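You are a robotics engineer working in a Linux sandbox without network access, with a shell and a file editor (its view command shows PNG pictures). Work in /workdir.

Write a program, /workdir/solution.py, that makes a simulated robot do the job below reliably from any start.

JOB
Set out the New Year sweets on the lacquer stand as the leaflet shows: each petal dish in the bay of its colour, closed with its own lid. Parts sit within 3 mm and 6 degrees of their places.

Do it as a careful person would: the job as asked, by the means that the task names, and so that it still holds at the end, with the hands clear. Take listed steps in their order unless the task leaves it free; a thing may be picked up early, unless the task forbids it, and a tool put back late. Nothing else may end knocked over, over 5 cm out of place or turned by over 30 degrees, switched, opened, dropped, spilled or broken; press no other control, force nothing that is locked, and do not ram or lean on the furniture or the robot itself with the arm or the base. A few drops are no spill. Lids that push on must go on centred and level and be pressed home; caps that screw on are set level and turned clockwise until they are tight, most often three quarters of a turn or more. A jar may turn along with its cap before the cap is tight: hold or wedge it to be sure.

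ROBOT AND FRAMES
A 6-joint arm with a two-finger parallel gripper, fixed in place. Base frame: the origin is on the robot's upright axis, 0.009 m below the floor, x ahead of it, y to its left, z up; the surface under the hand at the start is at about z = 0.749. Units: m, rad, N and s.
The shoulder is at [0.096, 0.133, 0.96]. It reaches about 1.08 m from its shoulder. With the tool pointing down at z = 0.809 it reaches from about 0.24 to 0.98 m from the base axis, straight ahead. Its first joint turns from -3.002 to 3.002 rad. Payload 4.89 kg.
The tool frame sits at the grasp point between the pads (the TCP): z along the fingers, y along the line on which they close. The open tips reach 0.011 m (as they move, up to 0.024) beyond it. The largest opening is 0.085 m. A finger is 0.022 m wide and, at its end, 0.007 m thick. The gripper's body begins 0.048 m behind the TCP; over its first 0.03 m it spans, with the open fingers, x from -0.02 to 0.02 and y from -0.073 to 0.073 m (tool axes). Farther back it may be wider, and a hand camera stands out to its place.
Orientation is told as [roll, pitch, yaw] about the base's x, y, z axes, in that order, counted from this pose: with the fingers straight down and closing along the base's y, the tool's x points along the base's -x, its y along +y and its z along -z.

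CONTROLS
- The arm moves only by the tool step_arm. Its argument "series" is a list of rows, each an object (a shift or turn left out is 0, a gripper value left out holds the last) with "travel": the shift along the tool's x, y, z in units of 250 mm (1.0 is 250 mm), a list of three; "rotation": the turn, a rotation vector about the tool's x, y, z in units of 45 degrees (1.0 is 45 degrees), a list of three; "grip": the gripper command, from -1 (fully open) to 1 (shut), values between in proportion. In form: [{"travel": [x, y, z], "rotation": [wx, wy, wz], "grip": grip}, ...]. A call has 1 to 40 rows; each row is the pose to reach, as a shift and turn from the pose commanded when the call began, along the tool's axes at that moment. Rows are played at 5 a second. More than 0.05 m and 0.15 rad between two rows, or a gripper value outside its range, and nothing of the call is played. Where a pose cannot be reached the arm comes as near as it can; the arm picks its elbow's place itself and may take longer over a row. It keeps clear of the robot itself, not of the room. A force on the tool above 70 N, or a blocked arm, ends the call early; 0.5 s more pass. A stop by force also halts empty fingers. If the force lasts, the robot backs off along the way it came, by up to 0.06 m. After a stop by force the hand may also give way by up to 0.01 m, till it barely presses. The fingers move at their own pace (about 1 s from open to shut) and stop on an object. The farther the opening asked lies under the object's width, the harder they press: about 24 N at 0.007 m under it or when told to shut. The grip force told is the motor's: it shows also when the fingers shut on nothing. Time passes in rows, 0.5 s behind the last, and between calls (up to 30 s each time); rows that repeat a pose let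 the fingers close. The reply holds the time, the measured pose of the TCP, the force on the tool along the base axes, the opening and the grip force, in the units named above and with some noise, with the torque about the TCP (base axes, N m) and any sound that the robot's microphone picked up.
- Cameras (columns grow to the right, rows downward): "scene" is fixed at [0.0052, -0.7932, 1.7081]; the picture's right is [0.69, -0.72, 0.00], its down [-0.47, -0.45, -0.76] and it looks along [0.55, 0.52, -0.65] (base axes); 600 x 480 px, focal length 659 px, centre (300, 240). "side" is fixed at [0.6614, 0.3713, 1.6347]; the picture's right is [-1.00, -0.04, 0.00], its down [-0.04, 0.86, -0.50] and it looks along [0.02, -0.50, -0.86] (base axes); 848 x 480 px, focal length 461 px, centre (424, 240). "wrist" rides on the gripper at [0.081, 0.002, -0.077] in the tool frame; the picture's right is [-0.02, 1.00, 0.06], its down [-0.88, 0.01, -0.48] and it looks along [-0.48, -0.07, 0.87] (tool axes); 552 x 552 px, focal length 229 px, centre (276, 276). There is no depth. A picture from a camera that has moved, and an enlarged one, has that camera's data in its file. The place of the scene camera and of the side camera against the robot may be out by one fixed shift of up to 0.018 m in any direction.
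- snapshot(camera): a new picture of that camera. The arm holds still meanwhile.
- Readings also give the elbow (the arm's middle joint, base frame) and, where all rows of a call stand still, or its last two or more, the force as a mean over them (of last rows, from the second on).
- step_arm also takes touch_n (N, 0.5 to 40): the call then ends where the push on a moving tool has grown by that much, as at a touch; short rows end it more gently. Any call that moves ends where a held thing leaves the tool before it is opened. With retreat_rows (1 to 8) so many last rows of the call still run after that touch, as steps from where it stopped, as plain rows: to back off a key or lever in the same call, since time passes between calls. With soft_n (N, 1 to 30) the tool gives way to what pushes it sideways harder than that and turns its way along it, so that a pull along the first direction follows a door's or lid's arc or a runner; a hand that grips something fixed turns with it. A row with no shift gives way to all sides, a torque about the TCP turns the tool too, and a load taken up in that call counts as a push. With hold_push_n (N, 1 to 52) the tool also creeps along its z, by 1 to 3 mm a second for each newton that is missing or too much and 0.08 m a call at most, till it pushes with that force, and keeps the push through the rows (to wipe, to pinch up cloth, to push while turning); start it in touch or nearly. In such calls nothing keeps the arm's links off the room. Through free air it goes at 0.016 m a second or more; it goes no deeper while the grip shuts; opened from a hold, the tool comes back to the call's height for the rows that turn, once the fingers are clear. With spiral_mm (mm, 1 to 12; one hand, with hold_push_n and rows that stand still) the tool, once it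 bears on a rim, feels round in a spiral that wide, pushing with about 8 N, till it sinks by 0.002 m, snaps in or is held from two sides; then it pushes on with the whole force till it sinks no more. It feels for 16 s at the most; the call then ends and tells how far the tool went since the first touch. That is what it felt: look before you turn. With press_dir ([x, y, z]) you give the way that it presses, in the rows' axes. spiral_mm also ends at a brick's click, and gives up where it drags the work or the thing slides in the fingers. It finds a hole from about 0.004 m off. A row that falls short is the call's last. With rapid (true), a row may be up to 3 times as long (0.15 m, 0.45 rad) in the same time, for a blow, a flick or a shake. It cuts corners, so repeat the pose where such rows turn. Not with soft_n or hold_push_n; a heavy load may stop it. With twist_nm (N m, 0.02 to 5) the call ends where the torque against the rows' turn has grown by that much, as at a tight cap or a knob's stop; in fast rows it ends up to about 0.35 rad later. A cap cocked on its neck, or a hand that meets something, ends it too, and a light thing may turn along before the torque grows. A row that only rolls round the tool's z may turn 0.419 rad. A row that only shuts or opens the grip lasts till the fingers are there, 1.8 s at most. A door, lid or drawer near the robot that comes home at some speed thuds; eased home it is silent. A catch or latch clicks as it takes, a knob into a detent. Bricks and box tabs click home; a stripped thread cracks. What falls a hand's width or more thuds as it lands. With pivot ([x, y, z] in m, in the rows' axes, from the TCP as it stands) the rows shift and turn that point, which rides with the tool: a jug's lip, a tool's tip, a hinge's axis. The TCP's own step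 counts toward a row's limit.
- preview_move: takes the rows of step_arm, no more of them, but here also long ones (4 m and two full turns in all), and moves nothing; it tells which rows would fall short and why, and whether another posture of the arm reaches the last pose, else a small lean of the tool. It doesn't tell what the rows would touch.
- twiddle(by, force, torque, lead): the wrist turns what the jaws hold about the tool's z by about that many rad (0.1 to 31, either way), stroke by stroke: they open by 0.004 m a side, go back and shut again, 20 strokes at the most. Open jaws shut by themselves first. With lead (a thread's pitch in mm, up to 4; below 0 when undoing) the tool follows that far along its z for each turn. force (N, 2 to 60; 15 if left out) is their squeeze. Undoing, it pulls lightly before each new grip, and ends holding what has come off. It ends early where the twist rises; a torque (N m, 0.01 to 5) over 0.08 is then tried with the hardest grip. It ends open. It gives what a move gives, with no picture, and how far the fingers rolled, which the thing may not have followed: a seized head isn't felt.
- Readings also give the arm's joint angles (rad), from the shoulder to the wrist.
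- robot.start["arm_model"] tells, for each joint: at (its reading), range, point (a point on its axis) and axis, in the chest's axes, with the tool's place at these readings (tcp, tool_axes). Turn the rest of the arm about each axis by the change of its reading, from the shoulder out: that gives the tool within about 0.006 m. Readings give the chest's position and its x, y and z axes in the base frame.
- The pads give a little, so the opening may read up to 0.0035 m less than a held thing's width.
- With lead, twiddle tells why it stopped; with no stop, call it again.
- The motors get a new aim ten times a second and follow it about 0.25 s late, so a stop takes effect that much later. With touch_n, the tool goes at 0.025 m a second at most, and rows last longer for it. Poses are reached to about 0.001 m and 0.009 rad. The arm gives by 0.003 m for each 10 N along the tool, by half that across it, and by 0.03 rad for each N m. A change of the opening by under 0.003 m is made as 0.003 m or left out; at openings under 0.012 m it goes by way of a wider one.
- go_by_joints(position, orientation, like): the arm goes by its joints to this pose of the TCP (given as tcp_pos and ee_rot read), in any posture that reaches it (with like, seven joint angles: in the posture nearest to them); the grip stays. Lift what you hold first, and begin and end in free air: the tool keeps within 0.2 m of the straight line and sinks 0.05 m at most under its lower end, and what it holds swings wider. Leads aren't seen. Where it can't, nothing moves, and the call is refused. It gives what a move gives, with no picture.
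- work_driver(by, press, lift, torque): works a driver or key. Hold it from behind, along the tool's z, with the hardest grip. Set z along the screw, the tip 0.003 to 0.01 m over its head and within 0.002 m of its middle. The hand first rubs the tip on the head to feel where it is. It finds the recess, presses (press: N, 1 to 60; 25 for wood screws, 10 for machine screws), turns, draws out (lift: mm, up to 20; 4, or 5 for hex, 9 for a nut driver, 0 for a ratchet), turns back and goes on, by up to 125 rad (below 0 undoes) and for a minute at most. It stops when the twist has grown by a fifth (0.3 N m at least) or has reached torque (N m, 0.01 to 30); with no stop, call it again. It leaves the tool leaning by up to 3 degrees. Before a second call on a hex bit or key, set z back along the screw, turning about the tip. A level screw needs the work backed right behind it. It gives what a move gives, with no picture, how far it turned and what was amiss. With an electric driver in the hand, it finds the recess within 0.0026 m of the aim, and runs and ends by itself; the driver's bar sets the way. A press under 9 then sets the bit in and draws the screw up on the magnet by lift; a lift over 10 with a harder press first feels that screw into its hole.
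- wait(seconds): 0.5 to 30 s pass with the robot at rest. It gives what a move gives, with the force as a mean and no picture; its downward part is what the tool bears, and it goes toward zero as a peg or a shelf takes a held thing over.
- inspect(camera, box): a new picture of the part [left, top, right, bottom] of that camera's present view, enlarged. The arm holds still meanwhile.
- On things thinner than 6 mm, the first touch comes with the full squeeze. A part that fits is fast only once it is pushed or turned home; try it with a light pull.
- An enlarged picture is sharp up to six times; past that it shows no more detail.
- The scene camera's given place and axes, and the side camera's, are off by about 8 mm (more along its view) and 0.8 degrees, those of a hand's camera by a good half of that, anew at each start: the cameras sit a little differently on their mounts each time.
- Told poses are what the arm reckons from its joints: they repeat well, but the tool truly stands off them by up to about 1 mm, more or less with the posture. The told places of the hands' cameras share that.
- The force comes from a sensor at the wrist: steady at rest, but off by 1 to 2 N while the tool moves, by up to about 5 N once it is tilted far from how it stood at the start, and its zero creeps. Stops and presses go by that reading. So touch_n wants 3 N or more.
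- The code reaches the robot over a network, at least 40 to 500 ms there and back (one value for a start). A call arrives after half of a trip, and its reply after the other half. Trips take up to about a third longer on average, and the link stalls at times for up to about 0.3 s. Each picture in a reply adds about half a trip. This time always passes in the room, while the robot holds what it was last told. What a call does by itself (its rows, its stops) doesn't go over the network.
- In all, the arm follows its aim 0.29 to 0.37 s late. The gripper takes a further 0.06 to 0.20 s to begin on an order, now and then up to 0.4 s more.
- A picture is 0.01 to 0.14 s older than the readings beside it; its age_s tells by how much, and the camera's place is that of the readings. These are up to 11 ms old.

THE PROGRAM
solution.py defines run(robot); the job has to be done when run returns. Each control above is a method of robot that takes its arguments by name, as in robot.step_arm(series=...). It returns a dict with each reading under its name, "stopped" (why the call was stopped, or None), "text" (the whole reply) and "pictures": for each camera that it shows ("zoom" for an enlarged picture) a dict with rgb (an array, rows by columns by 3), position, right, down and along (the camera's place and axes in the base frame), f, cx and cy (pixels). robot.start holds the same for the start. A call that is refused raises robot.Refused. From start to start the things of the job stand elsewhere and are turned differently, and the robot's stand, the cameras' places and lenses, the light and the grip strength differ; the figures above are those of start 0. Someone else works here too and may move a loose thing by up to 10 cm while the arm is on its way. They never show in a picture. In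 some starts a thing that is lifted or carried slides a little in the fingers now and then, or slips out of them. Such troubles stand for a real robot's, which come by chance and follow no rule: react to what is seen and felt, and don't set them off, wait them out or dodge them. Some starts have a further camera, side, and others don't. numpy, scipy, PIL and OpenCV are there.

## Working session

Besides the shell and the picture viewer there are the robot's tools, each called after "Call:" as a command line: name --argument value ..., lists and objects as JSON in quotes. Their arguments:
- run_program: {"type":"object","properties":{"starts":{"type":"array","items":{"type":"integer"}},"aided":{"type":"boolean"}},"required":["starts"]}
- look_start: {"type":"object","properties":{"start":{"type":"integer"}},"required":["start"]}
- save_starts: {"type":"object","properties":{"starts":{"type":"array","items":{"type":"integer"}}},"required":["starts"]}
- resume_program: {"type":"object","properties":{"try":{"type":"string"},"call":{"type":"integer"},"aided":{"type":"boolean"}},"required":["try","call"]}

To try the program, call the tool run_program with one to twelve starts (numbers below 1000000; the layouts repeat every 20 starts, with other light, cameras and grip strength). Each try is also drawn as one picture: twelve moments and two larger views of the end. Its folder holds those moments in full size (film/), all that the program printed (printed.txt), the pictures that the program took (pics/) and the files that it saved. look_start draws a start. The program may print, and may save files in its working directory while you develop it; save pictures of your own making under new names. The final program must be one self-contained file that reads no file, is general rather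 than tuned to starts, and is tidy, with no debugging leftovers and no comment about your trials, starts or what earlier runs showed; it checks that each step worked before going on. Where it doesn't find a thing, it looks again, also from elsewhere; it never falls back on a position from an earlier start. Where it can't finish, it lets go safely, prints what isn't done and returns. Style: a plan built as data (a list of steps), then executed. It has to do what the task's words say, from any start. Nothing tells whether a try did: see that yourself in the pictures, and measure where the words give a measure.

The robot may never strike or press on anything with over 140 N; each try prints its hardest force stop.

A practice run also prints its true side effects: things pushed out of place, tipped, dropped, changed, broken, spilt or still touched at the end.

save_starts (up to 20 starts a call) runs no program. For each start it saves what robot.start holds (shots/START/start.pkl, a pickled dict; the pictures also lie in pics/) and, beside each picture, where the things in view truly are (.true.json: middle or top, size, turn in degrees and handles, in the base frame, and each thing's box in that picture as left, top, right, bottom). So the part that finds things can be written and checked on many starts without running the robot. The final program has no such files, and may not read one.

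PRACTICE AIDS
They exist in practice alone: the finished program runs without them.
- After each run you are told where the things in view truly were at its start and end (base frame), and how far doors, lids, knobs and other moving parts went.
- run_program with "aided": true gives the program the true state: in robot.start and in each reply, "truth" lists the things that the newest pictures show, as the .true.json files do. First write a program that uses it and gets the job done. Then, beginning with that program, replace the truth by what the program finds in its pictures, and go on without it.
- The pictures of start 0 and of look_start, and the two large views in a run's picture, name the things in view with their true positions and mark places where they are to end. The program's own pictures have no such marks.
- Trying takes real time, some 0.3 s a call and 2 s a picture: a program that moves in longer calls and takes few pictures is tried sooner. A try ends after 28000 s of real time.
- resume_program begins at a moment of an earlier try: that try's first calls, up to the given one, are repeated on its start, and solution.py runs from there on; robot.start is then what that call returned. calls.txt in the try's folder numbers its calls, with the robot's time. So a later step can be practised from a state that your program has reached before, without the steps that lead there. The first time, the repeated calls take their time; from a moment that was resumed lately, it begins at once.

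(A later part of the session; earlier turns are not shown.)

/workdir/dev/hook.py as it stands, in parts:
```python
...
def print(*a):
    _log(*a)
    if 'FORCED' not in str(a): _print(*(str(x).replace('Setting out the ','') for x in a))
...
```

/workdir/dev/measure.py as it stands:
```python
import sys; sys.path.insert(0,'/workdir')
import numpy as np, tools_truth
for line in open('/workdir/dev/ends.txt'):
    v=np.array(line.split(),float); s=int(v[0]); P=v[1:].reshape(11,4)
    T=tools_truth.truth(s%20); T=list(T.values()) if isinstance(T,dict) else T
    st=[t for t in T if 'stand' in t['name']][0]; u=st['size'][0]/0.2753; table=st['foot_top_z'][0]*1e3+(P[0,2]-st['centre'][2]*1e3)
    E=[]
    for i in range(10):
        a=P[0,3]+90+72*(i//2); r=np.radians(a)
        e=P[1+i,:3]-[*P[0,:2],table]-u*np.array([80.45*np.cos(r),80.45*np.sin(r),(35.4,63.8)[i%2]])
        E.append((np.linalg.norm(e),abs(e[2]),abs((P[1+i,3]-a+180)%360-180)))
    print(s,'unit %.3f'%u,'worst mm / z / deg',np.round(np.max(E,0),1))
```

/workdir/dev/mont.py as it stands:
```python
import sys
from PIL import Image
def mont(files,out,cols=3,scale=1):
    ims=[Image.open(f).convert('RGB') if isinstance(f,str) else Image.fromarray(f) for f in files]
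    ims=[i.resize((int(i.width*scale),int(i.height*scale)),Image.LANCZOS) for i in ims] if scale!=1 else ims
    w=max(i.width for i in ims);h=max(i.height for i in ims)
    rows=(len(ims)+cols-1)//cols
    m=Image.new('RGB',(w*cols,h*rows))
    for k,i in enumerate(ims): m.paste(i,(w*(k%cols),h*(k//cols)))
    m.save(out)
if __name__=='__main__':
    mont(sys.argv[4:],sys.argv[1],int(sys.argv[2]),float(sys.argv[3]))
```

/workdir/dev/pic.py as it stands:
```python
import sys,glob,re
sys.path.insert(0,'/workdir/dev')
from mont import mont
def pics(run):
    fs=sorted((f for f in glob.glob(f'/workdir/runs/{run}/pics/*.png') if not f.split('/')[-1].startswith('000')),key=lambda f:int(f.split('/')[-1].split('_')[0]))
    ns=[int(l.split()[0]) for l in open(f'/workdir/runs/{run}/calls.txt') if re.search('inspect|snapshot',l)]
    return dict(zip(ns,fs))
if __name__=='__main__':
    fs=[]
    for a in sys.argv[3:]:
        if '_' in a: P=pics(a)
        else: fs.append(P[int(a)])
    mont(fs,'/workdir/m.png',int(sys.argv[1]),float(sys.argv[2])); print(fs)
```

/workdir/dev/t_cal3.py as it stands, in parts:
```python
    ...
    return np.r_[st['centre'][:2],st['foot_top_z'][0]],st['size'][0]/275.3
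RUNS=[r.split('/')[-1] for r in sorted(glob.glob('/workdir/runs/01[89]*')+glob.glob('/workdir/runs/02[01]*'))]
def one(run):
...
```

Call:
run_program --starts '[81100,82101,83102,84103,85104,86105,87106,88107,89108,90109]'

```text
start 81100: the program ran to its end; ended at 506 s after 321 calls; force stops 0; side effects: none; picture: runs/023_start81100/film.png
truly, at the start (base frame, m): lacquer sweets stand middle [0.655, -0.121, 0.762], turned -99.0 degrees; pink petal dish middle [0.415, -0.196, 0.768], turned -49.0 degrees; pink petal lid middle [0.79, -0.375, 0.765], turned -178.0 degrees; yellow petal dish middle [0.643, -0.353, 0.768], turned 42.0 degrees; yellow petal lid middle [0.579, 0.211, 0.765], turned 62.0 degrees; green petal dish middle [0.832, -0.275, 0.768], turned -57.0 degrees; green petal lid middle [0.877, -0.105, 0.765], turned -92.0 degrees; blue petal dish middle [0.809, 0.178, 0.768], turned 143.0 degrees; blue petal lid middle [0.9, 0.088, 0.765], turned -139.0 degrees; white petal dish middle [0.673, 0.098, 0.768], turned 4.0 degrees; white petal lid middle [0.69, -0.481, 0.765], turned 153.0 degrees
truly, at the end (base frame, m): lacquer sweets stand middle [0.655, -0.121, 0.762], turned -99.0 degrees; pink petal dish middle [0.735, -0.134, 0.784], turned -9.0 degrees; pink petal lid middle [0.735, -0.134, 0.813], turned -9.0 degrees; yellow petal dish middle [0.692, -0.049, 0.784], turned 63.0 degrees; yellow petal lid middle [0.692, -0.049, 0.813], turned 63.0 degrees; green petal dish middle [0.598, -0.064, 0.784], turned 135.0 degrees; green petal lid middle [0.599, -0.064, 0.813], turned 135.0 degrees; blue petal dish middle [0.584, -0.158, 0.784], turned -153.0 degrees; blue petal lid middle [0.585, -0.157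, 0.813], turned -153.0 degrees; white petal dish middle [0.668, -0.2, 0.784], turned -81.0 degrees; white petal lid middle [0.668, -0.2, 0.813], turned -81.0 degrees
Setting out the white lid: it slipped out of the fingers.
All five dishes are set out and closed.

start 82101: the program ran to its end; ended at 526 s after 359 calls; force stops 0; side effects: none; picture: runs/023_start82101/film.png
truly, at the start (base frame, m): lacquer sweets stand middle [0.589, 0.361, 0.753], turned -38.0 degrees; pink petal dish middle [0.4, 0.477, 0.758], turned 22.0 degrees; pink petal lid middle [0.838, 0.231, 0.756], turned 112.0 degrees; yellow petal dish middle [0.687, 0.105, 0.758], turned -173.0 degrees; yellow petal lid middle [0.235, 0.532, 0.756], turned -127.0 degrees; green petal dish middle [0.628, 0.002, 0.758], turned 76.0 degrees; green petal lid middle [0.677, 0.538, 0.756], turned 142.0 degrees; blue petal dish middle [0.358, 0.58, 0.758], turned -78.0 degrees; blue petal lid middle [0.788, 0.06, 0.756], turned -129.0 degrees; white petal dish middle [0.565, 0.666, 0.758], turned 82.0 degrees; white petal lid middle [0.836, 0.352, 0.756], turned 113.0 degrees
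truly, at the end (base frame, m): lacquer sweets stand middle [0.589, 0.361, 0.753], turned -38.0 degrees; pink petal dish middle [0.64, 0.426, 0.776], turned 51.0 degrees; pink petal lid middle [0.64, 0.426, 0.804], turned 51.0 degrees; yellow petal dish middle [0.544, 0.429, 0.776], turned 124.0 degrees; yellow petal lid middle [0.544, 0.429, 0.804], turned 123.0 degrees; green petal dish middle [0.51, 0.338, 0.776], turned -165.0 degrees; green petal lid middle [0.511, 0.339, 0.804], turned -164.0 degrees; blue petal dish middle [0.587, 0.279, 0.776], turned -92.0 degrees; blue petal lid middle [0.587, 0.279, 0.804], turned -92.0 degrees; white petal dish middle [0.667, 0.332, 0.776], turned -20.0 degrees; white petal lid middle [0.666, 0.333, 0.804], turned -20.0 degrees
Setting out the yellow lid: it slipped out of the fingers.
All five dishes are set out and closed.

start 83102: the program ran to its end; ended at 484 s after 311 calls; force stops 0; side effects: none; picture: runs/023_start83102/film.png
truly, at the start (base frame, m): lacquer sweets stand middle [0.632, -0.084, 0.75], turned 92.0 degrees; pink petal dish middle [0.633, 0.146, 0.755], turned -26.0 degrees; pink petal lid middle [0.539, -0.315, 0.752], turned -2.0 degrees; yellow petal dish middle [0.674, -0.361, 0.755], turned 81.0 degrees; yellow petal lid middle [0.571, 0.252, 0.752], turned -89.0 degrees; green petal dish middle [0.883, 0.246, 0.755], turned 151.0 degrees; green petal lid middle [0.933, 0.112, 0.752], turned 124.0 degrees; blue petal dish middle [0.822, -0.463, 0.755], turned -34.0 degrees; blue petal lid middle [0.893, -0.068, 0.752], turned 3.0 degrees; white petal dish middle [0.806, 0.095, 0.755], turned 174.0 degrees; white petal lid middle [0.844, -0.361, 0.752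], turned -23.0 degrees
truly, at the end (base frame, m): lacquer sweets stand middle [0.632, -0.084, 0.75], turned 92.0 degrees; pink petal dish middle [0.552, -0.086, 0.772], turned -178.0 degrees; pink petal lid middle [0.552, -0.086, 0.8], turned -178.0 degrees; yellow petal dish middle [0.61, -0.162, 0.772], turned -106.0 degrees; yellow petal lid middle [0.61, -0.161, 0.8], turned -106.0 degrees; green petal dish middle [0.699, -0.13, 0.772], turned -34.0 degrees; green petal lid middle [0.699, -0.129, 0.8], turned -34.0 degrees; blue petal dish middle [0.696, -0.034, 0.772], turned 38.0 degrees; blue petal lid middle [0.695, -0.034, 0.8], turned 38.0 degrees; white petal dish middle [0.605, -0.008, 0.772], turned 110.0 degrees; white petal lid middle [0.605, -0.009, 0.8], turned 110.0 degrees
Setting out the blue dish: it slipped out of the fingers.
All five dishes are set out and closed.

start 84103: the program ran to its end; ended at 453 s after 300 calls; force stops 0; side effects: none; picture: runs/023_start84103/film.png
truly, at the start (base frame, m): lacquer sweets stand middle [0.609, 0.272, 0.748], turned -55.0 degrees; pink petal dish middle [0.484, 0.471, 0.753], turned 34.0 degrees; pink petal lid middle [0.693, 0.001, 0.75], turned 109.0 degrees; yellow petal dish middle [0.934, 0.173, 0.753], turned 163.0 degrees; yellow petal lid middle [0.852, -0.019, 0.75], turned -149.0 degrees; green petal dish middle [0.78, 0.109, 0.753], turned -113.0 degrees; green petal lid middle [0.367, 0.668, 0.75], turned 161.0 degrees; blue petal dish middle [0.746, -0.088, 0.753], turned -68.0 degrees; blue petal lid middle [0.538, 0.694, 0.75], turned 119.0 degrees; white petal dish middle [0.539, 0.576, 0.753], turned 6.0 degrees; white petal lid middle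 [0.713, 0.466, 0.75], turned -23.0 degrees
truly, at the end (base frame, m): lacquer sweets stand middle [0.609, 0.272, 0.748], turned -55.0 degrees; pink petal dish middle [0.668, 0.314, 0.768], turned 35.0 degrees; pink petal lid middle [0.668, 0.315, 0.793], turned 35.0 degrees; yellow petal dish middle [0.588, 0.342, 0.768], turned 107.0 degrees; yellow petal lid middle [0.589, 0.342, 0.793], turned 107.0 degrees; green petal dish middle [0.536, 0.273, 0.768], turned 179.0 degrees; green petal lid middle [0.536, 0.273, 0.793], turned 179.0 degrees; blue petal dish middle [0.585, 0.204, 0.768], turned -109.0 degrees; blue petal lid middle [0.586, 0.204, 0.793], turned -109.0 degrees; white petal dish middle [0.666, 0.229, 0.768], turned -37.0 degrees; white petal lid middle [0.666, 0.229, 0.793], turned -37.0 degrees
All five dishes are set out and closed.

start 85104: the program ran to its end; ended at 726 s after 443 calls; force stops 0; side effects: none; picture: runs/023_start85104/film.png
truly, at the start (base frame, m): lacquer sweets stand middle [0.504, 0.423, 0.755], turned -33.0 degrees; pink petal dish middle [0.591, 0.659, 0.76], turned -52.0 degrees; pink petal lid middle [0.52, 0.75, 0.758], turned -45.0 degrees; yellow petal dish middle [0.721, 0.51, 0.76], turned -64.0 degrees; yellow petal lid middle [0.269, 0.526, 0.758], turned -164.0 degrees; green petal dish middle [0.739, 0.285, 0.76], turned -57.0 degrees; green petal lid middle [0.704, 0.046, 0.758], turned -53.0 degrees; blue petal dish middle [0.336, 0.743, 0.76], turned -94.0 degrees; blue petal lid middle [0.854, 0.267, 0.758], turned 177.0 degrees; white petal dish middle [0.559, 0.129, 0.76], turned -14.0 degrees; white petal lid middle [0.469, 0.611, 0.758], turned -145.0 degrees
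truly, at the end (base frame, m): lacquer sweets stand middle [0.504, 0.423, 0.755], turned -33.0 degrees; pink petal dish middle [0.548, 0.491, 0.777], turned 57.0 degrees; pink petal lid middle [0.548, 0.49, 0.805], turned 57.0 degrees; yellow petal dish middle [0.454, 0.486, 0.777], turned 129.0 degrees; yellow petal lid middle [0.454, 0.485, 0.805], turned 129.0 degrees; green petal dish middle [0.43, 0.393, 0.777], turned -159.0 degrees; green petal lid middle [0.431, 0.394, 0.805], turned -159.0 degrees; blue petal dish middle [0.509, 0.343, 0.777], turned -86.0 degrees; blue petal lid middle [0.51, 0.343, 0.805], turned -86.0 degrees; white petal dish middle [0.583, 0.402, 0.777], turned -15.0 degrees; white petal lid middle [0.583, 0.402, 0.805], turned -15.0 degrees
Setting out the green lid: it slipped out of the fingers.
Setting out the yellow lid: it slipped out of the fingers.
All five dishes are set out and closed.

start 86105: the program ran to its end; ended at 526 s after 329 calls; force stops 0; side effects: none; picture: runs/023_start86105/film.png
truly, at the start (base frame, m): lacquer sweets stand middle [0.41, 0.394, 0.753], turned 65.0 degrees; pink petal dish middle [0.671, 0.089, 0.758], turned -77.0 degrees; pink petal lid middle [0.543, 0.235, 0.755], turned 72.0 degrees; yellow petal dish middle [0.506, 0.658, 0.758], turned 105.0 degrees; yellow petal lid middle [0.423, 0.748, 0.755], turned 145.0 degrees; green petal dish middle [0.279, 0.723, 0.758], turned -112.0 degrees; green petal lid middle [0.814, 0.278, 0.755], turned 179.0 degrees; blue petal dish middle [0.2, 0.708, 0.758], turned -141.0 degrees; blue petal lid middle [0.228, 0.574, 0.755], turned -88.0 degrees; white petal dish middle [0.672, 0.338, 0.758], turned -118.0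 degrees; white petal lid middle [0.607, 0.591, 0.755], turned 94.0 degrees; leaflet middle [0.683, 0.762, 0.881], turned -47.0 degrees
truly, at the end (base frame, m): lacquer sweets stand middle [0.41, 0.394, 0.753], turned 65.0 degrees; pink petal dish middle [0.343, 0.425, 0.773], turned 155.0 degrees; pink petal lid middle [0.343, 0.424, 0.799], turned 155.0 degrees; yellow petal dish middle [0.36, 0.34, 0.773], turned -133.0 degrees; yellow petal lid middle [0.36, 0.34, 0.799], turned -133.0 degrees; green petal dish middle [0.446, 0.33, 0.773], turned -61.0 degrees; green petal lid middle [0.446, 0.33, 0.799], turned -61.0 degrees; blue petal dish middle [0.482, 0.408, 0.773], turned 11.0 degrees; blue petal lid middle [0.482, 0.409, 0.799], turned 11.0 degrees; white petal dish middle [0.419, 0.467, 0.773], turned 82.0 degrees; white petal lid middle [0.418, 0.467, 0.799], turned 82.0 degrees
All five dishes are set out and closed.

start 87106: the program ran to its end; ended at 488 s after 316 calls; force stops 0; side effects: none; picture: runs/023_start87106/film.png
truly, at the start (base frame, m): lacquer sweets stand middle [0.488, 0.374, 0.743], turned -50.0 degrees; pink petal dish middle [0.739, 0.205, 0.747], turned -3.0 degrees; pink petal lid middle [0.278, 0.575, 0.745], turned -60.0 degrees; yellow petal dish middle [0.639, 0.096, 0.747], turned -22.0 degrees; yellow petal lid middle [0.847, 0.377, 0.745], turned 49.0 degrees; green petal dish middle [0.385, 0.603, 0.747], turned -122.0 degrees; green petal lid middle [0.235, 0.662, 0.745], turned 161.0 degrees; blue petal dish middle [0.591, -0.008, 0.747], turned 155.0 degrees; blue petal lid middle [0.599, 0.597, 0.745], turned -32.0 degrees; white petal dish middle [0.599, 0.176, 0.747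], turned -103.0 degrees; white petal lid middle [0.471, 0.67, 0.745], turned 147.0 degrees
truly, at the end (base frame, m): lacquer sweets stand middle [0.488, 0.374, 0.743], turned -50.0 degrees; pink petal dish middle [0.543, 0.42, 0.762], turned 40.0 degrees; pink petal lid middle [0.543, 0.42, 0.787], turned 40.0 degrees; yellow petal dish middle [0.461, 0.441, 0.762], turned 112.0 degrees; yellow petal lid middle [0.461, 0.441, 0.787], turned 112.0 degrees; green petal dish middle [0.416, 0.369, 0.762], turned -176.0 degrees; green petal lid middle [0.417, 0.369, 0.787], turned -176.0 degrees; blue petal dish middle [0.471, 0.305, 0.762], turned -104.0 degrees; blue petal lid middle [0.471, 0.305, 0.787], turned -104.0 degrees; white petal dish middle [0.549, 0.337, 0.762], turned -32.0 degrees; white petal lid middle [0.548, 0.337, 0.787], turned -32.0 degrees
Setting out the green lid: it moved as the hand came down.
All five dishes are set out and closed.

start 88107: the program ran to its end; ended at 498 s after 351 calls; force stops 0; side effects: none; picture: runs/023_start88107/film.png
truly, at the start (base frame, m): lacquer sweets stand middle [0.487, 0.325, 0.76], turned -78.0 degrees; pink petal dish middle [0.392, 0.514, 0.766], turned 31.0 degrees; pink petal lid middle [0.271, 0.503, 0.763], turned -88.0 degrees; yellow petal dish middle [0.522, 0.654, 0.766], turned 79.0 degrees; yellow petal lid middle [0.762, 0.05, 0.763], turned 155.0 degrees; green petal dish middle [0.498, 0.036, 0.766], turned 165.0 degrees; green petal lid middle [0.656, -0.055, 0.763], turned 172.0 degrees; blue petal dish middle [0.448, 0.608, 0.766], turned -155.0 degrees; blue petal lid middle [0.72, 0.216, 0.763], turned 115.0 degrees; white petal dish middle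 [0.438, 0.748, 0.766], turned 46.0 degrees; white petal lid middle [0.692, 0.371, 0.763], turned 114.0 degrees
truly, at the end (base frame, m): lacquer sweets stand middle [0.487, 0.325, 0.76], turned -78.0 degrees; pink petal dish middle [0.563, 0.341, 0.782], turned 12.0 degrees; pink petal lid middle [0.563, 0.341, 0.809], turned 12.0 degrees; yellow petal dish middle [0.495, 0.403, 0.782], turned 84.0 degrees; yellow petal lid middle [0.495, 0.403, 0.809], turned 84.0 degrees; green petal dish middle [0.415, 0.357, 0.782], turned 156.0 degrees; green petal lid middle [0.415, 0.356, 0.809], turned 156.0 degrees; blue petal dish middle [0.435, 0.267, 0.782], turned -132.0 degrees; blue petal lid middle [0.434, 0.267, 0.809], turned -132.0 degrees; white petal dish middle [0.526, 0.257, 0.782], turned -60.0 degrees; white petal lid middle [0.526, 0.257, 0.809], turned -61.0 degrees
Setting out the white lid: it slipped out of the fingers.
Setting out the white lid: it slipped out of the fingers.
All five dishes are set out and closed.

start 89108: the program ran to its end; ended at 442 s after 333 calls; force stops 0; side effects: none; picture: runs/023_start89108/film.png
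truly, at the start (base frame, m): lacquer sweets stand middle [0.502, 0.439, 0.748], turned -46.0 degrees; pink petal dish middle [0.509, 0.844, 0.753], turned 98.0 degrees; pink petal lid middle [0.749, 0.53, 0.75], turned 138.0 degrees; yellow petal dish middle [0.379, 0.677, 0.753], turned -47.0 degrees; yellow petal lid middle [0.463, 0.184, 0.75], turned 48.0 degrees; green petal dish middle [0.302, 0.575, 0.753], turned -6.0 degrees; green petal lid middle [0.702, 0.292, 0.75], turned -119.0 degrees; blue petal dish middle [0.788, 0.265, 0.753], turned 64.0 degrees; blue petal lid middle [0.66, 0.611, 0.75], turned -15.0 degrees; white petal dish middle [0.166, 0.683, 0.753], turned -7.0 degrees; white petal lid middle [0.945, 0.276, 0.75], turned -47.0 degrees
truly, at the end (base frame, m): lacquer sweets stand middle [0.502, 0.439, 0.748], turned -46.0 degrees; pink petal dish middle [0.556, 0.491, 0.769], turned 44.0 degrees; pink petal lid middle [0.556, 0.491, 0.795], turned 44.0 degrees; yellow petal dish middle [0.47, 0.506, 0.769], turned 117.0 degrees; yellow petal lid middle [0.47, 0.507, 0.795], turned 116.0 degrees; green petal dish middle [0.429, 0.429, 0.769], turned -172.0 degrees; green petal lid middle [0.429, 0.428, 0.795], turned -172.0 degrees; blue petal dish middle [0.49, 0.366, 0.769], turned -100.0 degrees; blue petal lid middle [0.49, 0.366, 0.795], turned -100.0 degrees; white petal dish middle [0.568, 0.404, 0.769], turned -28.0 degrees; white petal lid middle [0.568, 0.404, 0.795], turned -28.0 degrees
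Setting out the yellow dish: it slipped out of the fingers.
Setting out the yellow dish: it slipped out of the fingers.
All five dishes are set out and closed.

start 90109: the program ran to its end; ended at 416 s after 289 calls; force stops 0; side effects: none; picture: runs/023_start90109/film.png
truly, at the start (base frame, m): lacquer sweets stand middle [0.584, 0.087, 0.753], turned 35.0 degrees; pink petal dish middle [0.531, -0.129, 0.758], turned -38.0 degrees; pink petal lid middle [0.864, -0.125, 0.755], turned -1.0 degrees; yellow petal dish middle [0.714, 0.454, 0.758], turned 165.0 degrees; yellow petal lid middle [0.676, -0.156, 0.755], turned 149.0 degrees; green petal dish middle [0.423, -0.211, 0.758], turned 172.0 degrees; green petal lid middle [0.459, 0.31, 0.755], turned 7.0 degrees; blue petal dish middle [0.548, 0.352, 0.758], turned -1.0 degrees; blue petal lid middle [0.793, 0.283, 0.755], turned 106.0 degrees; white petal dish middle [0.747, -0.225, 0.758], turned -22.0 degrees; white petal lid middle [0.533, 0.53, 0.755], turned -42.0 degrees
truly, at the end (base frame, m): lacquer sweets stand middle [0.584, 0.087, 0.753], turned 35.0 degrees; pink petal dish middle [0.542, 0.147, 0.773], turned 125.0 degrees; pink petal lid middle [0.542, 0.147, 0.799], turned 125.0 degrees; yellow petal dish middle [0.515, 0.065, 0.773], turned -163.0 degrees; yellow petal lid middle [0.515, 0.065, 0.799], turned -163.0 degrees; green petal dish middle [0.583, 0.014, 0.773], turned -90.0 degrees; green petal lid middle [0.584, 0.015, 0.799], turned -90.0 degrees; blue petal dish middle [0.654, 0.063, 0.773], turned -19.0 degrees; blue petal lid middle [0.654, 0.064, 0.799], turned -19.0 degrees; white petal dish middle [0.628, 0.146, 0.773], turned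 53.0 degrees; white petal lid middle [0.628, 0.146, 0.799], turned 53.0 degrees
All five dishes are set out and closed.
```

```bash
cd /workdir && cat > dev/ends.txt <<'E'
81100 655 -121 762 -99 735 -134 784 -9 735 -134 813 -9 692 -49 784 63 692 -49 813 63 598 -64 784 135 599 -64 813 135 584 -158 784 -153 585 -157 813 -153 668 -200 784 -81 668 -200 813 -81
82101 589 361 753 -38 640 426 776 51 640 426 804 51 544 429 776 124 544 429 804 123 510 338 776 -165 511 339 804 -164 587 279 776 -92 587 279 804 -92 667 332 776 -20 666 333 804 -20
83102 632 -84 750 92 552 -86 772 -178 552 -86 800 -178 610 -162 772 -106 610 -161 800 -106 699 -130 772 -34 699 -129 800 -34 696 -34 772 38 695 -34 800 38 605 -8 772 110 605 -9 800 110
84103 609 272 748 -55 668 314 768 35 668 315 793 35 588 342 768 107 589 342 793 107 536 273 768 179 536 273 793 179 585 204 768 -109 586 204 793 -109 666 229 768 -37 666 229 793 -37
85104 504 423 755 -33 548 491 777 57 548 490 805 57 454 486 777 129 454 485 805 129 430 393 777 -159 431 394 805 -159 509 343 777 -86 510 343 805 -86 583 402 777 -15 583 402 805 -15
86105 410 394 753 65 343 425 773 155 343 424 799 155 360 340 773 -133 360 340 799 -133 446 330 773 -61 446 330 799 -61 482 408 773 11 482 409 799 11 419 467 773 82 418 467 799 82
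87106 488 374 743 -50 543 420 762 40 543 420 787 40 461 441 762 112 461 441 787 112 416 369 762 -176 417 369 787 -176 471 305 762 -104 471 305 787 -104 549 337 762 -32 548 337 787 -32
88107 487 325 760 -78 563 341 782 12 563 341 809 12 495 403 782 84 495 403 809 84 415 357 782 156 415 356 809 156 435 267 782 -132 434 267 809 -132 526 257 782 -60 526 257 809 -61
89108 502 439 748 -46 556 491 769 44 556 491 795 44 470 506 769 117 470 507 795 116 429 429 769 -172 429 428 795 -172 490 366 769 -100 490 366 795 -100 568 404 769 -28 568 404 795 -28
90109 584 87 753 35 542 147 773 125 542 147 799 125 515 65 773 -163 515 65 799 -163 583 14 773 -90 584 15 799 -90 654 63 773 -19 654 64 799 -19 628 146 773 53 628 146 799 53
E
python3 dev/measure.py
python3 - <<'E'
import glob,re
for s in (82101,85104,86105):
    r=f'runs/023_start{s}'
    k=''.join(l.split()[3][0] if l.split()[3]!='snapshot' else 'n' for l in open(r+'/calls.txt') if len(l.split())>3)
    print(s,'snaps',[m.start()+1 for m in re.finditer('n',k)],'waits',[m.start()+1 for m in re.finditer('w',k)][6:])
E
```

```text
81100 unit 0.999 worst mm / z / deg [1.7 0.4 0. ]
82101 unit 1.024 worst mm / z / deg [1.5 0.7 1. ]
83102 unit 1.006 worst mm / z / deg [1.3 0.4 0. ]
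84103 unit 0.904 worst mm / z / deg [1.7 1.  0. ]
85104 unit 0.999 worst mm / z / deg [2.1 0.6 1. ]
86105 unit 0.915 worst mm / z / deg [1.3 0.6 1. ]
87106 unit 0.894 worst mm / z / deg [1.5 0.4 0. ]
88107 unit 0.963 worst mm / z / deg [1.6 0.9 1. ]
89108 unit 0.926 worst mm / z / deg [1.6 1.2 1. ]
90109 unit 0.912 worst mm / z / deg [1.9 0.3 1. ]
82101 snaps [23, 25, 27, 29, 31, 33, 262, 264, 290, 292] waits [258]
85104 snaps [23, 25, 27, 29, 31, 33, 238, 240, 256, 258, 260, 262, 264, 266, 282, 284, 286, 288, 290, 292, 335, 337, 376, 378] waits [234, 372]
86105 snaps [23, 24, 26, 27, 49, 51, 53, 55, 57, 59] waits [31, 34, 37, 40, 43, 46]
```

Call:
run_program --starts '[91110,92111,93112,94113,95114,96115,97116,98117,99118,100119]'

```text
start 91110: the program ran to its end; ended at 405 s after 299 calls; force stops 0; side effects: none; picture: runs/024_start91110/film.png
truly, at the start (base frame, m): lacquer sweets stand middle [0.478, 0.449, 0.761], turned -23.0 degrees; pink petal dish middle [0.791, 0.403, 0.766], turned 25.0 degrees; pink petal lid middle [0.622, 0.636, 0.763], turned -69.0 degrees; yellow petal dish middle [0.671, 0.316, 0.766], turned 60.0 degrees; yellow petal lid middle [0.734, 0.263, 0.763], turned -17.0 degrees; green petal dish middle [0.231, 0.835, 0.766], turned 74.0 degrees; green petal lid middle [0.682, 0.152, 0.763], turned 13.0 degrees; blue petal dish middle [0.114, 0.599, 0.766], turned -65.0 degrees; blue petal lid middle [0.509, 0.726, 0.763], turned -24.0 degrees; white petal dish middle [0.203, 0.509, 0.766], turned -177.0 degrees; white petal lid middle [0.279, 0.618, 0.763], turned -177.0 degrees
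truly, at the end (base frame, m): lacquer sweets stand middle [0.478, 0.449, 0.761], turned -23.0 degrees; pink petal dish middle [0.508, 0.517, 0.781], turned 67.0 degrees; pink petal lid middle [0.508, 0.517, 0.807], turned 67.0 degrees; yellow petal dish middle [0.423, 0.497, 0.781], turned 139.0 degrees; yellow petal lid middle [0.423, 0.496, 0.807], turned 139.0 degrees; green petal dish middle [0.416, 0.412, 0.781], turned -149.0 degrees; green petal lid middle [0.416, 0.412, 0.807], turned -149.0 degrees; blue petal dish middle [0.495, 0.378, 0.781], turned -77.0 degrees; blue petal lid middle [0.496, 0.378, 0.807], turned -77.0 degrees; white petal dish middle [0.551, 0.443, 0.781], turned -5.0 degrees; white petal lid middle [0.551, 0.443, 0.807], turned -5.0 degrees
All five dishes are set out and closed.

start 92111: the program ran to its end; ended at 517 s after 308 calls; force stops 0; side effects: none; picture: runs/024_start92111/film.png
truly, at the start (base frame, m): lacquer sweets stand middle [0.576, -0.231, 0.762], turned 141.0 degrees; pink petal dish middle [0.686, -0.49, 0.766], turned 143.0 degrees; pink petal lid middle [0.841, -0.331, 0.764], turned 73.0 degrees; yellow petal dish middle [0.91, -0.165, 0.766], turned 64.0 degrees; yellow petal lid middle [0.311, -0.465, 0.764], turned 138.0 degrees; green petal dish middle [0.507, -0.609, 0.766], turned -148.0 degrees; green petal lid middle [0.442, -0.424, 0.764], turned 69.0 degrees; blue petal dish middle [0.757, -0.089, 0.766], turned 158.0 degrees; blue petal lid middle [0.838, -0.034, 0.764], turned 146.0 degrees; white petal dish middle [0.607, -0.569, 0.766], turned -145.0 degrees; white petal lid middle [0.591, 0.077, 0.764], turned 43.0 degrees
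truly, at the end (base frame, m): lacquer sweets stand middle [0.576, -0.231, 0.762], turned 141.0 degrees; pink petal dish middle [0.529, -0.29, 0.782], turned -129.0 degrees; pink petal lid middle [0.529, -0.29, 0.808], turned -129.0 degrees; yellow petal dish middle [0.616, -0.294, 0.782], turned -57.0 degrees; yellow petal lid middle [0.616, -0.294, 0.808], turned -57.0 degrees; green petal dish middle [0.648, -0.212, 0.782], turned 15.0 degrees; green petal lid middle [0.648, -0.212, 0.808], turned 15.0 degrees; blue petal dish middle [0.58, -0.156, 0.782], turned 87.0 degrees; blue petal lid middle [0.58, -0.156, 0.808], turned 87.0 degrees; white petal dish middle [0.506, -0.204, 0.782], turned 159.0 degrees; white petal lid middle [0.506, -0.205, 0.808], turned 159.0 degrees
All five dishes are set out and closed.

start 93112: the program ran to its end; ended at 579 s after 378 calls; force stops 0; side effects: none; picture: runs/024_start93112/film.png
truly, at the start (base frame, m): lacquer sweets stand middle [0.46, 0.547, 0.743], turned -50.0 degrees; pink petal dish middle [0.196, 0.562, 0.748], turned -161.0 degrees; pink petal lid middle [0.823, 0.422, 0.745], turned 32.0 degrees; yellow petal dish middle [0.299, 0.727, 0.748], turned -119.0 degrees; yellow petal lid middle [0.711, 0.487, 0.745], turned -84.0 degrees; green petal dish middle [0.108, 0.846, 0.748], turned 167.0 degrees; green petal lid middle [0.642, 0.651, 0.745], turned -5.0 degrees; blue petal dish middle [0.463, 0.203, 0.748], turned -31.0 degrees; blue petal lid middle [0.719, 0.365, 0.745], turned 65.0 degrees; white petal dish middle [0.061, 0.54, 0.748], turned -64.0 degrees; white petal lid middle [0.495, 0.75, 0.745], turned 96.0 degrees
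truly, at the end (base frame, m): lacquer sweets stand middle [0.46, 0.547, 0.743], turned -50.0 degrees; pink petal dish middle [0.516, 0.595, 0.763], turned 40.0 degrees; pink petal lid middle [0.517, 0.594, 0.789], turned 40.0 degrees; yellow petal dish middle [0.433, 0.615, 0.763], turned 113.0 degrees; yellow petal lid middle [0.433, 0.615, 0.789], turned 113.0 degrees; green petal dish middle [0.388, 0.542, 0.763], turned -176.0 degrees; green petal lid middle [0.388, 0.542, 0.789], turned -176.0 degrees; blue petal dish middle [0.443, 0.476, 0.763], turned -104.0 degrees; blue petal lid middle [0.443, 0.476, 0.789], turned -103.0 degrees; white petal dish middle [0.523, 0.51, 0.763], turned -32.0 degrees; white petal lid middle [0.523, 0.51, 0.789], turned -32.0 degrees
Setting out the yellow dish: it slipped out of the fingers.
Setting out the yellow dish: it slipped out of the fingers.
Setting out the yellow lid: it moved as the hand came down.
All five dishes are set out and closed.

start 94113: the program ran to its end; ended at 536 s after 300 calls; force stops 0; side effects: none; picture: runs/024_start94113/film.png
truly, at the start (base frame, m): lacquer sweets stand middle [0.394, 0.498, 0.761], turned -43.0 degrees; pink petal dish middle [0.698, 0.244, 0.767], turned 23.0 degrees; pink petal lid middle [0.12, 0.728, 0.764], turned 160.0 degrees; yellow petal dish middle [0.73, 0.462, 0.767], turned -128.0 degrees; yellow petal lid middle [0.157, 0.599, 0.764], turned -41.0 degrees; green petal dish middle [0.414, 0.73, 0.767], turned 90.0 degrees; green petal lid middle [0.645, 0.386, 0.764], turned -14.0 degrees; blue petal dish middle [0.304, 0.76, 0.767], turned -18.0 degrees; blue petal lid middle [0.619, 0.129, 0.764], turned 147.0 degrees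; white petal dish middle [0.541, 0.283, 0.767], turned -124.0 degrees; white petal lid middle [0.037, 0.558, 0.764], turned 79.0 degrees
truly, at the end (base frame, m): lacquer sweets stand middle [0.394, 0.498, 0.761], turned -43.0 degrees; pink petal dish middle [0.449, 0.558, 0.784], turned 47.0 degrees; pink petal lid middle [0.449, 0.558, 0.812], turned 47.0 degrees; yellow petal dish middle [0.354, 0.57, 0.784], turned 119.0 degrees; yellow petal lid middle [0.354, 0.569, 0.812], turned 120.0 degrees; green petal dish middle [0.313, 0.481, 0.784], turned -169.0 degrees; green petal lid middle [0.313, 0.481, 0.812], turned -169.0 degrees; blue petal dish middle [0.384, 0.416, 0.784], turned -97.0 degrees; blue petal lid middle [0.384, 0.416, 0.812], turned -97.0 degrees; white petal dish middle [0.468, 0.463, 0.784], turned -25.0 degrees; white petal lid middle [0.468, 0.463, 0.812], turned -25.0 degrees
All five dishes are set out and closed.

start 95114: the program ran to its end; ended at 430 s after 295 calls; force stops 0; side effects: none; picture: runs/024_start95114/film.png
truly, at the start (base frame, m): lacquer sweets stand middle [0.625, -0.09, 0.744], turned -87.0 degrees; pink petal dish middle [0.384, 0.102, 0.749], turned 142.0 degrees; pink petal lid middle [0.754, 0.131, 0.746], turned -115.0 degrees; yellow petal dish middle [0.584, 0.342, 0.749], turned 137.0 degrees; yellow petal lid middle [0.736, -0.439, 0.746], turned -162.0 degrees; green petal dish middle [0.523, 0.187, 0.749], turned -17.0 degrees; green petal lid middle [0.549, -0.344, 0.746], turned 81.0 degrees; blue petal dish middle [0.692, 0.183, 0.749], turned 10.0 degrees; blue petal lid middle [0.821, -0.179, 0.746], turned -161.0 degrees; white petal dish middle [0.742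, -0.277, 0.749], turned -155.0 degrees; white petal lid middle [0.639, -0.332, 0.746], turned -171.0 degrees
truly, at the end (base frame, m): lacquer sweets stand middle [0.625, -0.09, 0.744], turned -87.0 degrees; pink petal dish middle [0.698, -0.085, 0.764], turned 3.0 degrees; pink petal lid middle [0.698, -0.085, 0.789], turned 3.0 degrees; yellow petal dish middle [0.644, -0.02, 0.764], turned 75.0 degrees; yellow petal lid middle [0.643, -0.02, 0.789], turned 75.0 degrees; green petal dish middle [0.565, -0.051, 0.764], turned 147.0 degrees; green petal lid middle [0.565, -0.05, 0.789], turned 148.0 degrees; blue petal dish middle [0.57, -0.136, 0.764], turned -141.0 degrees; blue petal lid middle [0.571, -0.136, 0.789], turned -141.0 degrees; white petal dish middle [0.652, -0.157, 0.764], turned -68.0 degrees; white petal lid middle [0.653, -0.156, 0.789], turned -69.0 degrees
All five dishes are set out and closed.

start 96115: the program ran to its end; ended at 424 s after 311 calls; force stops 0; side effects: none; picture: runs/024_start96115/film.png
truly, at the start (base frame, m): lacquer sweets stand middle [0.424, 0.494, 0.759], turned -35.0 degrees; pink petal dish middle [0.245, 0.656, 0.763], turned -143.0 degrees; pink petal lid middle [0.672, 0.476, 0.761], turned 145.0 degrees; yellow petal dish middle [0.528, 0.718, 0.763], turned -76.0 degrees; yellow petal lid middle [0.297, 0.774, 0.761], turned 7.0 degrees; green petal dish middle [0.079, 0.446, 0.763], turned -150.0 degrees; green petal lid middle [0.171, 0.737, 0.761], turned -144.0 degrees; blue petal dish middle [0.836, 0.333, 0.763], turned -162.0 degrees; blue petal lid middle [0.674, 0.221, 0.761], turned 133.0 degrees; white petal dish middle [0.772, 0.507, 0.763], turned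 -173.0 degrees; white petal lid middle [0.602, 0.594, 0.761], turned 151.0 degrees
truly, at the end (base frame, m): lacquer sweets stand middle [0.424, 0.494, 0.759], turned -35.0 degrees; pink petal dish middle [0.465, 0.553, 0.778], turned 54.0 degrees; pink petal lid middle [0.465, 0.553, 0.803], turned 54.0 degrees; yellow petal dish middle [0.381, 0.552, 0.778], turned 127.0 degrees; yellow petal lid middle [0.381, 0.551, 0.803], turned 127.0 degrees; green petal dish middle [0.355, 0.472, 0.778], turned -161.0 degrees; green petal lid middle [0.356, 0.472, 0.803], turned -162.0 degrees; blue petal dish middle [0.424, 0.423, 0.778], turned -89.0 degrees; blue petal lid middle [0.424, 0.422, 0.803], turned -89.0 degrees; white petal dish middle [0.492, 0.473, 0.778], turned -18.0 degrees; white petal lid middle [0.492, 0.473, 0.803], turned -18.0 degrees
All five dishes are set out and closed.

start 97116: the program ran to its end; ended at 408 s after 290 calls; force stops 0; side effects: none; picture: runs/024_start97116/film.png
truly, at the start (base frame, m): lacquer sweets stand middle [0.429, 0.414, 0.755], turned -56.0 degrees; pink petal dish middle [0.278, 0.608, 0.76], turned 34.0 degrees; pink petal lid middle [0.367, 0.737, 0.757], turned -91.0 degrees; yellow petal dish middle [0.16, 0.477, 0.76], turned -29.0 degrees; yellow petal lid middle [0.653, 0.251, 0.757], turned 36.0 degrees; green petal dish middle [0.17, 0.729, 0.76], turned 94.0 degrees; green petal lid middle [0.558, 0.614, 0.757], turned -66.0 degrees; blue petal dish middle [0.663, 0.509, 0.76], turned 177.0 degrees; blue petal lid middle [0.805, 0.159, 0.757], turned -100.0 degrees; white petal dish middle [0.511, 0.115, 0.76], turned 143.0 degrees; white petal lid middle [0.767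, 0.316, 0.757], turned 80.0 degrees
truly, at the end (base frame, m): lacquer sweets stand middle [0.429, 0.414, 0.755], turned -56.0 degrees; pink petal dish middle [0.498, 0.46, 0.777], turned 34.0 degrees; pink petal lid middle [0.498, 0.461, 0.806], turned 34.0 degrees; yellow petal dish middle [0.407, 0.493, 0.777], turned 106.0 degrees; yellow petal lid middle [0.407, 0.493, 0.806], turned 106.0 degrees; green petal dish middle [0.347, 0.416, 0.777], turned 178.0 degrees; green petal lid middle [0.347, 0.415, 0.806], turned 178.0 degrees; blue petal dish middle [0.401, 0.335, 0.777], turned -110.0 degrees; blue petal lid middle [0.402, 0.335, 0.806], turned -110.0 degrees; white petal dish middle [0.495, 0.362, 0.777], turned -38.0 degrees; white petal lid middle [0.495, 0.363, 0.806], turned -39.0 degrees
All five dishes are set out and closed.

start 98117: the program ran to its end; ended at 386 s after 286 calls; force stops 0; side effects: none; picture: runs/024_start98117/film.png
truly, at the start (base frame, m): lacquer sweets stand middle [0.573, 0.078, 0.758], turned -35.0 degrees; pink petal dish middle [0.746, 0.44, 0.763], turned 29.0 degrees; pink petal lid middle [0.458, 0.32, 0.76], turned -38.0 degrees; yellow petal dish middle [0.74, 0.321, 0.763], turned 148.0 degrees; yellow petal lid middle [0.508, -0.19, 0.76], turned 166.0 degrees; green petal dish middle [0.892, -0.136, 0.763], turned 168.0 degrees; green petal lid middle [0.39, 0.48, 0.76], turned 75.0 degrees; blue petal dish middle [0.744, -0.277, 0.763], turned -138.0 degrees; blue petal lid middle [0.716, -0.181, 0.76], turned 161.0 degrees; white petal dish middle [0.793, 0.078, 0.763], turned -143.0 degrees; white petal lid middle [0.59, 0.33, 0.76], turned 5.0 degrees; leaflet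 middle [0.978, 0.193, 0.879], turned -76.0 degrees
truly, at the end (base frame, m): lacquer sweets stand middle [0.573, 0.078, 0.758], turned -35.0 degrees; pink petal dish middle [0.614, 0.136, 0.778], turned 56.0 degrees; pink petal lid middle [0.614, 0.136, 0.802], turned 55.0 degrees; yellow petal dish middle [0.531, 0.134, 0.778], turned 128.0 degrees; yellow petal lid middle [0.531, 0.134, 0.802], turned 128.0 degrees; green petal dish middle [0.507, 0.054, 0.778], turned -161.0 degrees; green petal lid middle [0.507, 0.054, 0.802], turned -161.0 degrees; blue petal dish middle [0.575, 0.007, 0.778], turned -88.0 degrees; blue petal lid middle [0.576, 0.008, 0.802], turned -88.0 degrees; white petal dish middle [0.642, 0.058, 0.778], turned -17.0 degrees; white petal lid middle [0.642, 0.059, 0.802], turned -17.0 degrees
All five dishes are set out and closed.

start 99118: the program ran to its end; ended at 453 s after 329 calls; force stops 0; side effects: none; picture: runs/024_start99118/film.png
truly, at the start (base frame, m): lacquer sweets stand middle [0.474, 0.372, 0.747], turned -71.0 degrees; pink petal dish middle [0.529, -0.062, 0.751], turned 148.0 degrees; pink petal lid middle [0.246, 0.681, 0.749], turned 46.0 degrees; yellow petal dish middle [0.682, 0.415, 0.751], turned 122.0 degrees; yellow petal lid middle [0.793, 0.266, 0.749], turned 33.0 degrees; green petal dish middle [0.562, 0.081, 0.751], turned -158.0 degrees; green petal lid middle [0.479, 0.746, 0.749], turned 92.0 degrees; blue petal dish middle [0.649, 0.191, 0.751], turned -146.0 degrees; blue petal lid middle [0.523, 0.606, 0.749], turned -68.0 degrees; white petal dish middle [0.226, 0.462, 0.751], turned 122.0 degrees; white petal lid middle [0.346, 0.556, 0.749], turned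 -137.0 degrees
truly, at the end (base frame, m): lacquer sweets stand middle [0.474, 0.372, 0.747], turned -71.0 degrees; pink petal dish middle [0.545, 0.396, 0.767], turned 19.0 degrees; pink petal lid middle [0.544, 0.397, 0.792], turned 19.0 degrees; yellow petal dish middle [0.473, 0.446, 0.767], turned 92.0 degrees; yellow petal lid middle [0.473, 0.445, 0.792], turned 92.0 degrees; green petal dish middle [0.404, 0.393, 0.767], turned 163.0 degrees; green petal lid middle [0.404, 0.393, 0.792], turned 164.0 degrees; blue petal dish middle [0.433, 0.311, 0.767], turned -124.0 degrees; blue petal lid middle [0.433, 0.311, 0.792], turned -125.0 degrees; white petal dish middle [0.52, 0.313, 0.767], turned -53.0 degrees; white petal lid middle [0.52, 0.314, 0.792], turned -53.0 degrees
Setting out the blue dish: it is not where it was.
All five dishes are set out and closed.

start 100119: the program ran to its end; ended at 446 s after 290 calls; force stops 0; side effects: none; picture: runs/024_start100119/film.png
truly, at the start (base frame, m): lacquer sweets stand middle [0.621, -0.056, 0.757], turned -136.0 degrees; pink petal dish middle [0.867, 0.016, 0.762], turned -94.0 degrees; pink petal lid middle [0.396, -0.306, 0.759], turned -53.0 degrees; yellow petal dish middle [0.636, -0.325, 0.762], turned 31.0 degrees; yellow petal lid middle [0.728, -0.436, 0.759], turned 108.0 degrees; green petal dish middle [0.691, 0.293, 0.762], turned -13.0 degrees; green petal lid middle [0.471, -0.442, 0.759], turned 134.0 degrees; blue petal dish middle [0.616, 0.204, 0.762], turned -18.0 degrees; blue petal lid middle [0.841, 0.182, 0.759], turned -176.0 degrees; white petal dish middle [0.705, 0.177, 0.762], turned 11.0 degrees; white petal lid middle [0.828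, -0.401, 0.759], turned 103.0 degrees
truly, at the end (base frame, m): lacquer sweets stand middle [0.621, -0.056, 0.757], turned -136.0 degrees; pink petal dish middle [0.674, -0.11, 0.778], turned -46.0 degrees; pink petal lid middle [0.674, -0.11, 0.804], turned -45.0 degrees; yellow petal dish middle [0.688, -0.023, 0.778], turned 26.0 degrees; yellow petal lid middle [0.688, -0.023, 0.804], turned 26.0 degrees; green petal dish middle [0.61, 0.018, 0.778], turned 98.0 degrees; green petal lid middle [0.61, 0.018, 0.804], turned 98.0 degrees; blue petal dish middle [0.546, -0.044, 0.778], turned 170.0 degrees; blue petal lid middle [0.547, -0.044, 0.804], turned 171.0 degrees; white petal dish middle [0.587, -0.123, 0.778], turned -117.0 degrees; white petal lid middle [0.587, -0.123, 0.804], turned -118.0 degrees
All five dishes are set out and closed.
```

```bash
cd /workdir && cp solution.py dev/solution_final20.py && cat > dev/ends.txt <<'E'
91110 478 449 761 -23 508 517 781 67 508 517 807 67 423 497 781 139 423 496 807 139 416 412 781 -149 416 412 807 -149 495 378 781 -77 496 378 807 -77 551 443 781 -5 551 443 807 -5
92111 576 -231 762 141 529 -290 782 -129 529 -290 808 -129 616 -294 782 -57 616 -294 808 -57 648 -212 782 15 648 -212 808 15 580 -156 782 87 580 -156 808 87 506 -204 782 159 506 -205 808 159
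93112 460 547 743 -50 516 595 763 40 517 594 789 40 433 615 763 113 433 615 789 113 388 542 763 -176 388 542 789 -176 443 476 763 -104 443 476 789 -103 523 510 763 -32 523 510 789 -32
94113 394 498 761 -43 449 558 784 47 449 558 812 47 354 570 784 119 354 569 812 120 313 481 784 -169 313 481 812 -169 384 416 784 -97 384 416 812 -97 468 463 784 -25 468 463 812 -25
95114 625 -90 744 -87 698 -85 764 3 698 -85 789 3 644 -20 764 75 643 -20 789 75 565 -51 764 147 565 -50 789 148 570 -136 764 -141 571 -136 789 -141 652 -157 764 -68 653 -156 789 -69
96115 424 494 759 -35 465 553 778 54 465 553 803 54 381 552 778 127 381 551 803 127 355 472 778 -161 356 472 803 -162 424 423 778 -89 424 422 803 -89 492 473 778 -18 492 473 803 -18
97116 429 414 755 -56 498 460 777 34 498 461 806 34 407 493 777 106 407 493 806 106 347 416 777 178 347 415 806 178 401 335 777 -110 402 335 806 -110 495 362 777 -38 495 363 806 -39
98117 573 78 758 -35 614 136 778 56 614 136 802 55 531 134 778 128 531 134 802 128 507 54 778 -161 507 54 802 -161 575 7 778 -88 576 8 802 -88 642 58 778 -17 642 59 802 -17
99118 474 372 747 -71 545 396 767 19 544 397 792 19 473 446 767 92 473 445 792 92 404 393 767 163 404 393 792 164 433 311 767 -124 433 311 792 -125 520 313 767 -53 520 314 792 -53
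100119 621 -56 757 -136 674 -110 778 -46 674 -110 804 -45 688 -23 778 26 688 -23 804 26 610 18 778 98 610 18 804 98 546 -44 778 170 547 -44 804 171 587 -123 778 -117 587 -123 804 -118
E
python3 dev/measure.py
(cd dev && python3 t_cal3.py 86105); python3 dev/pic.py 5 0.5 023_start86105 3 6 9 15 21 023_start85104 238 335 023_start82101 262 290
```

```text
91110 unit 0.915 worst mm / z / deg [1.7 0.6 0. ]
92111 unit 0.930 worst mm / z / deg [0.9 0.3 0. ]
93112 unit 0.912 worst mm / z / deg [2.1 0.3 1. ]
94113 unit 1.017 worst mm / z / deg [1.8 1.  1. ]
95114 unit 0.894 worst mm / z / deg [2.5 0.4 1. ]
96115 unit 0.886 worst mm / z / deg [2.1 0.6 1. ]
97116 unit 1.024 worst mm / z / deg [2.  0.4 1. ]
98117 unit 0.883 worst mm / z / deg [2.1 0.8 1. ]
99118 unit 0.915 worst mm / z / deg [1.9 0.6 1. ]
100119 unit 0.934 worst mm / z / deg [1.8 1.  1. ]

['/workdir/runs/023_start86105/pics/004_zoom.png', '/workdir/runs/023_start86105/pics/008_zoom.png', '/workdir/runs/023_start86105/pics/012_zoom.png', '/workdir/runs/023_start86105/pics/020_zoom.png', '/workdir/runs/023_start86105/pics/028_zoom.png', '/workdir/runs/023_start85104/pics/274_wrist.png', '/workdir/runs/023_start85104/pics/380_wrist.png', '/workdir/runs/023_start82101/pics/298_wrist.png', '/workdir/runs/023_start82101/pics/329_wrist.png']
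```

View /workdir/m.png

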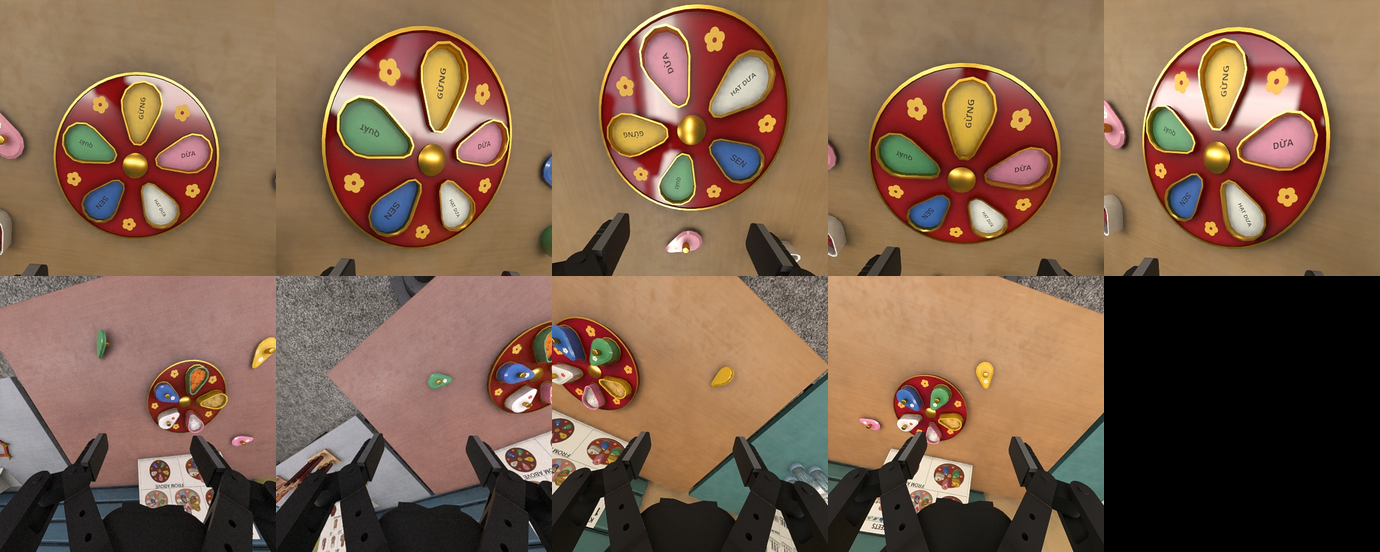

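```bash
cd /workdir/dev && sed -i 's#runs/02\[01\]\*#runs/02[0134]*#' t_cal3.py && python3 t_cal3.py 86105
```

```text
86105  0.25 fits [88 49 93 96 81 93 93] per [90 25 93 96 82 94 95] du0 -0.055 du +0.0034 d [0.3 0.1 0.1]
86105  0.83 fits [89 96 92 96 81 93 94] per [90 96 92 96 83 94 94] du0 -0.055 du -0.0004 d [ 0.2 -0.   0.6]
```

```bash
cd /workdir && cmp solution.py runs/024_start100119/solution.py && cmp solution.py runs/023_start81100/solution.py && echo "same file as tried"; grep -c -E "truth|open\(|_log|FORCED" solution.py
```

```text
same file as tried
0
```

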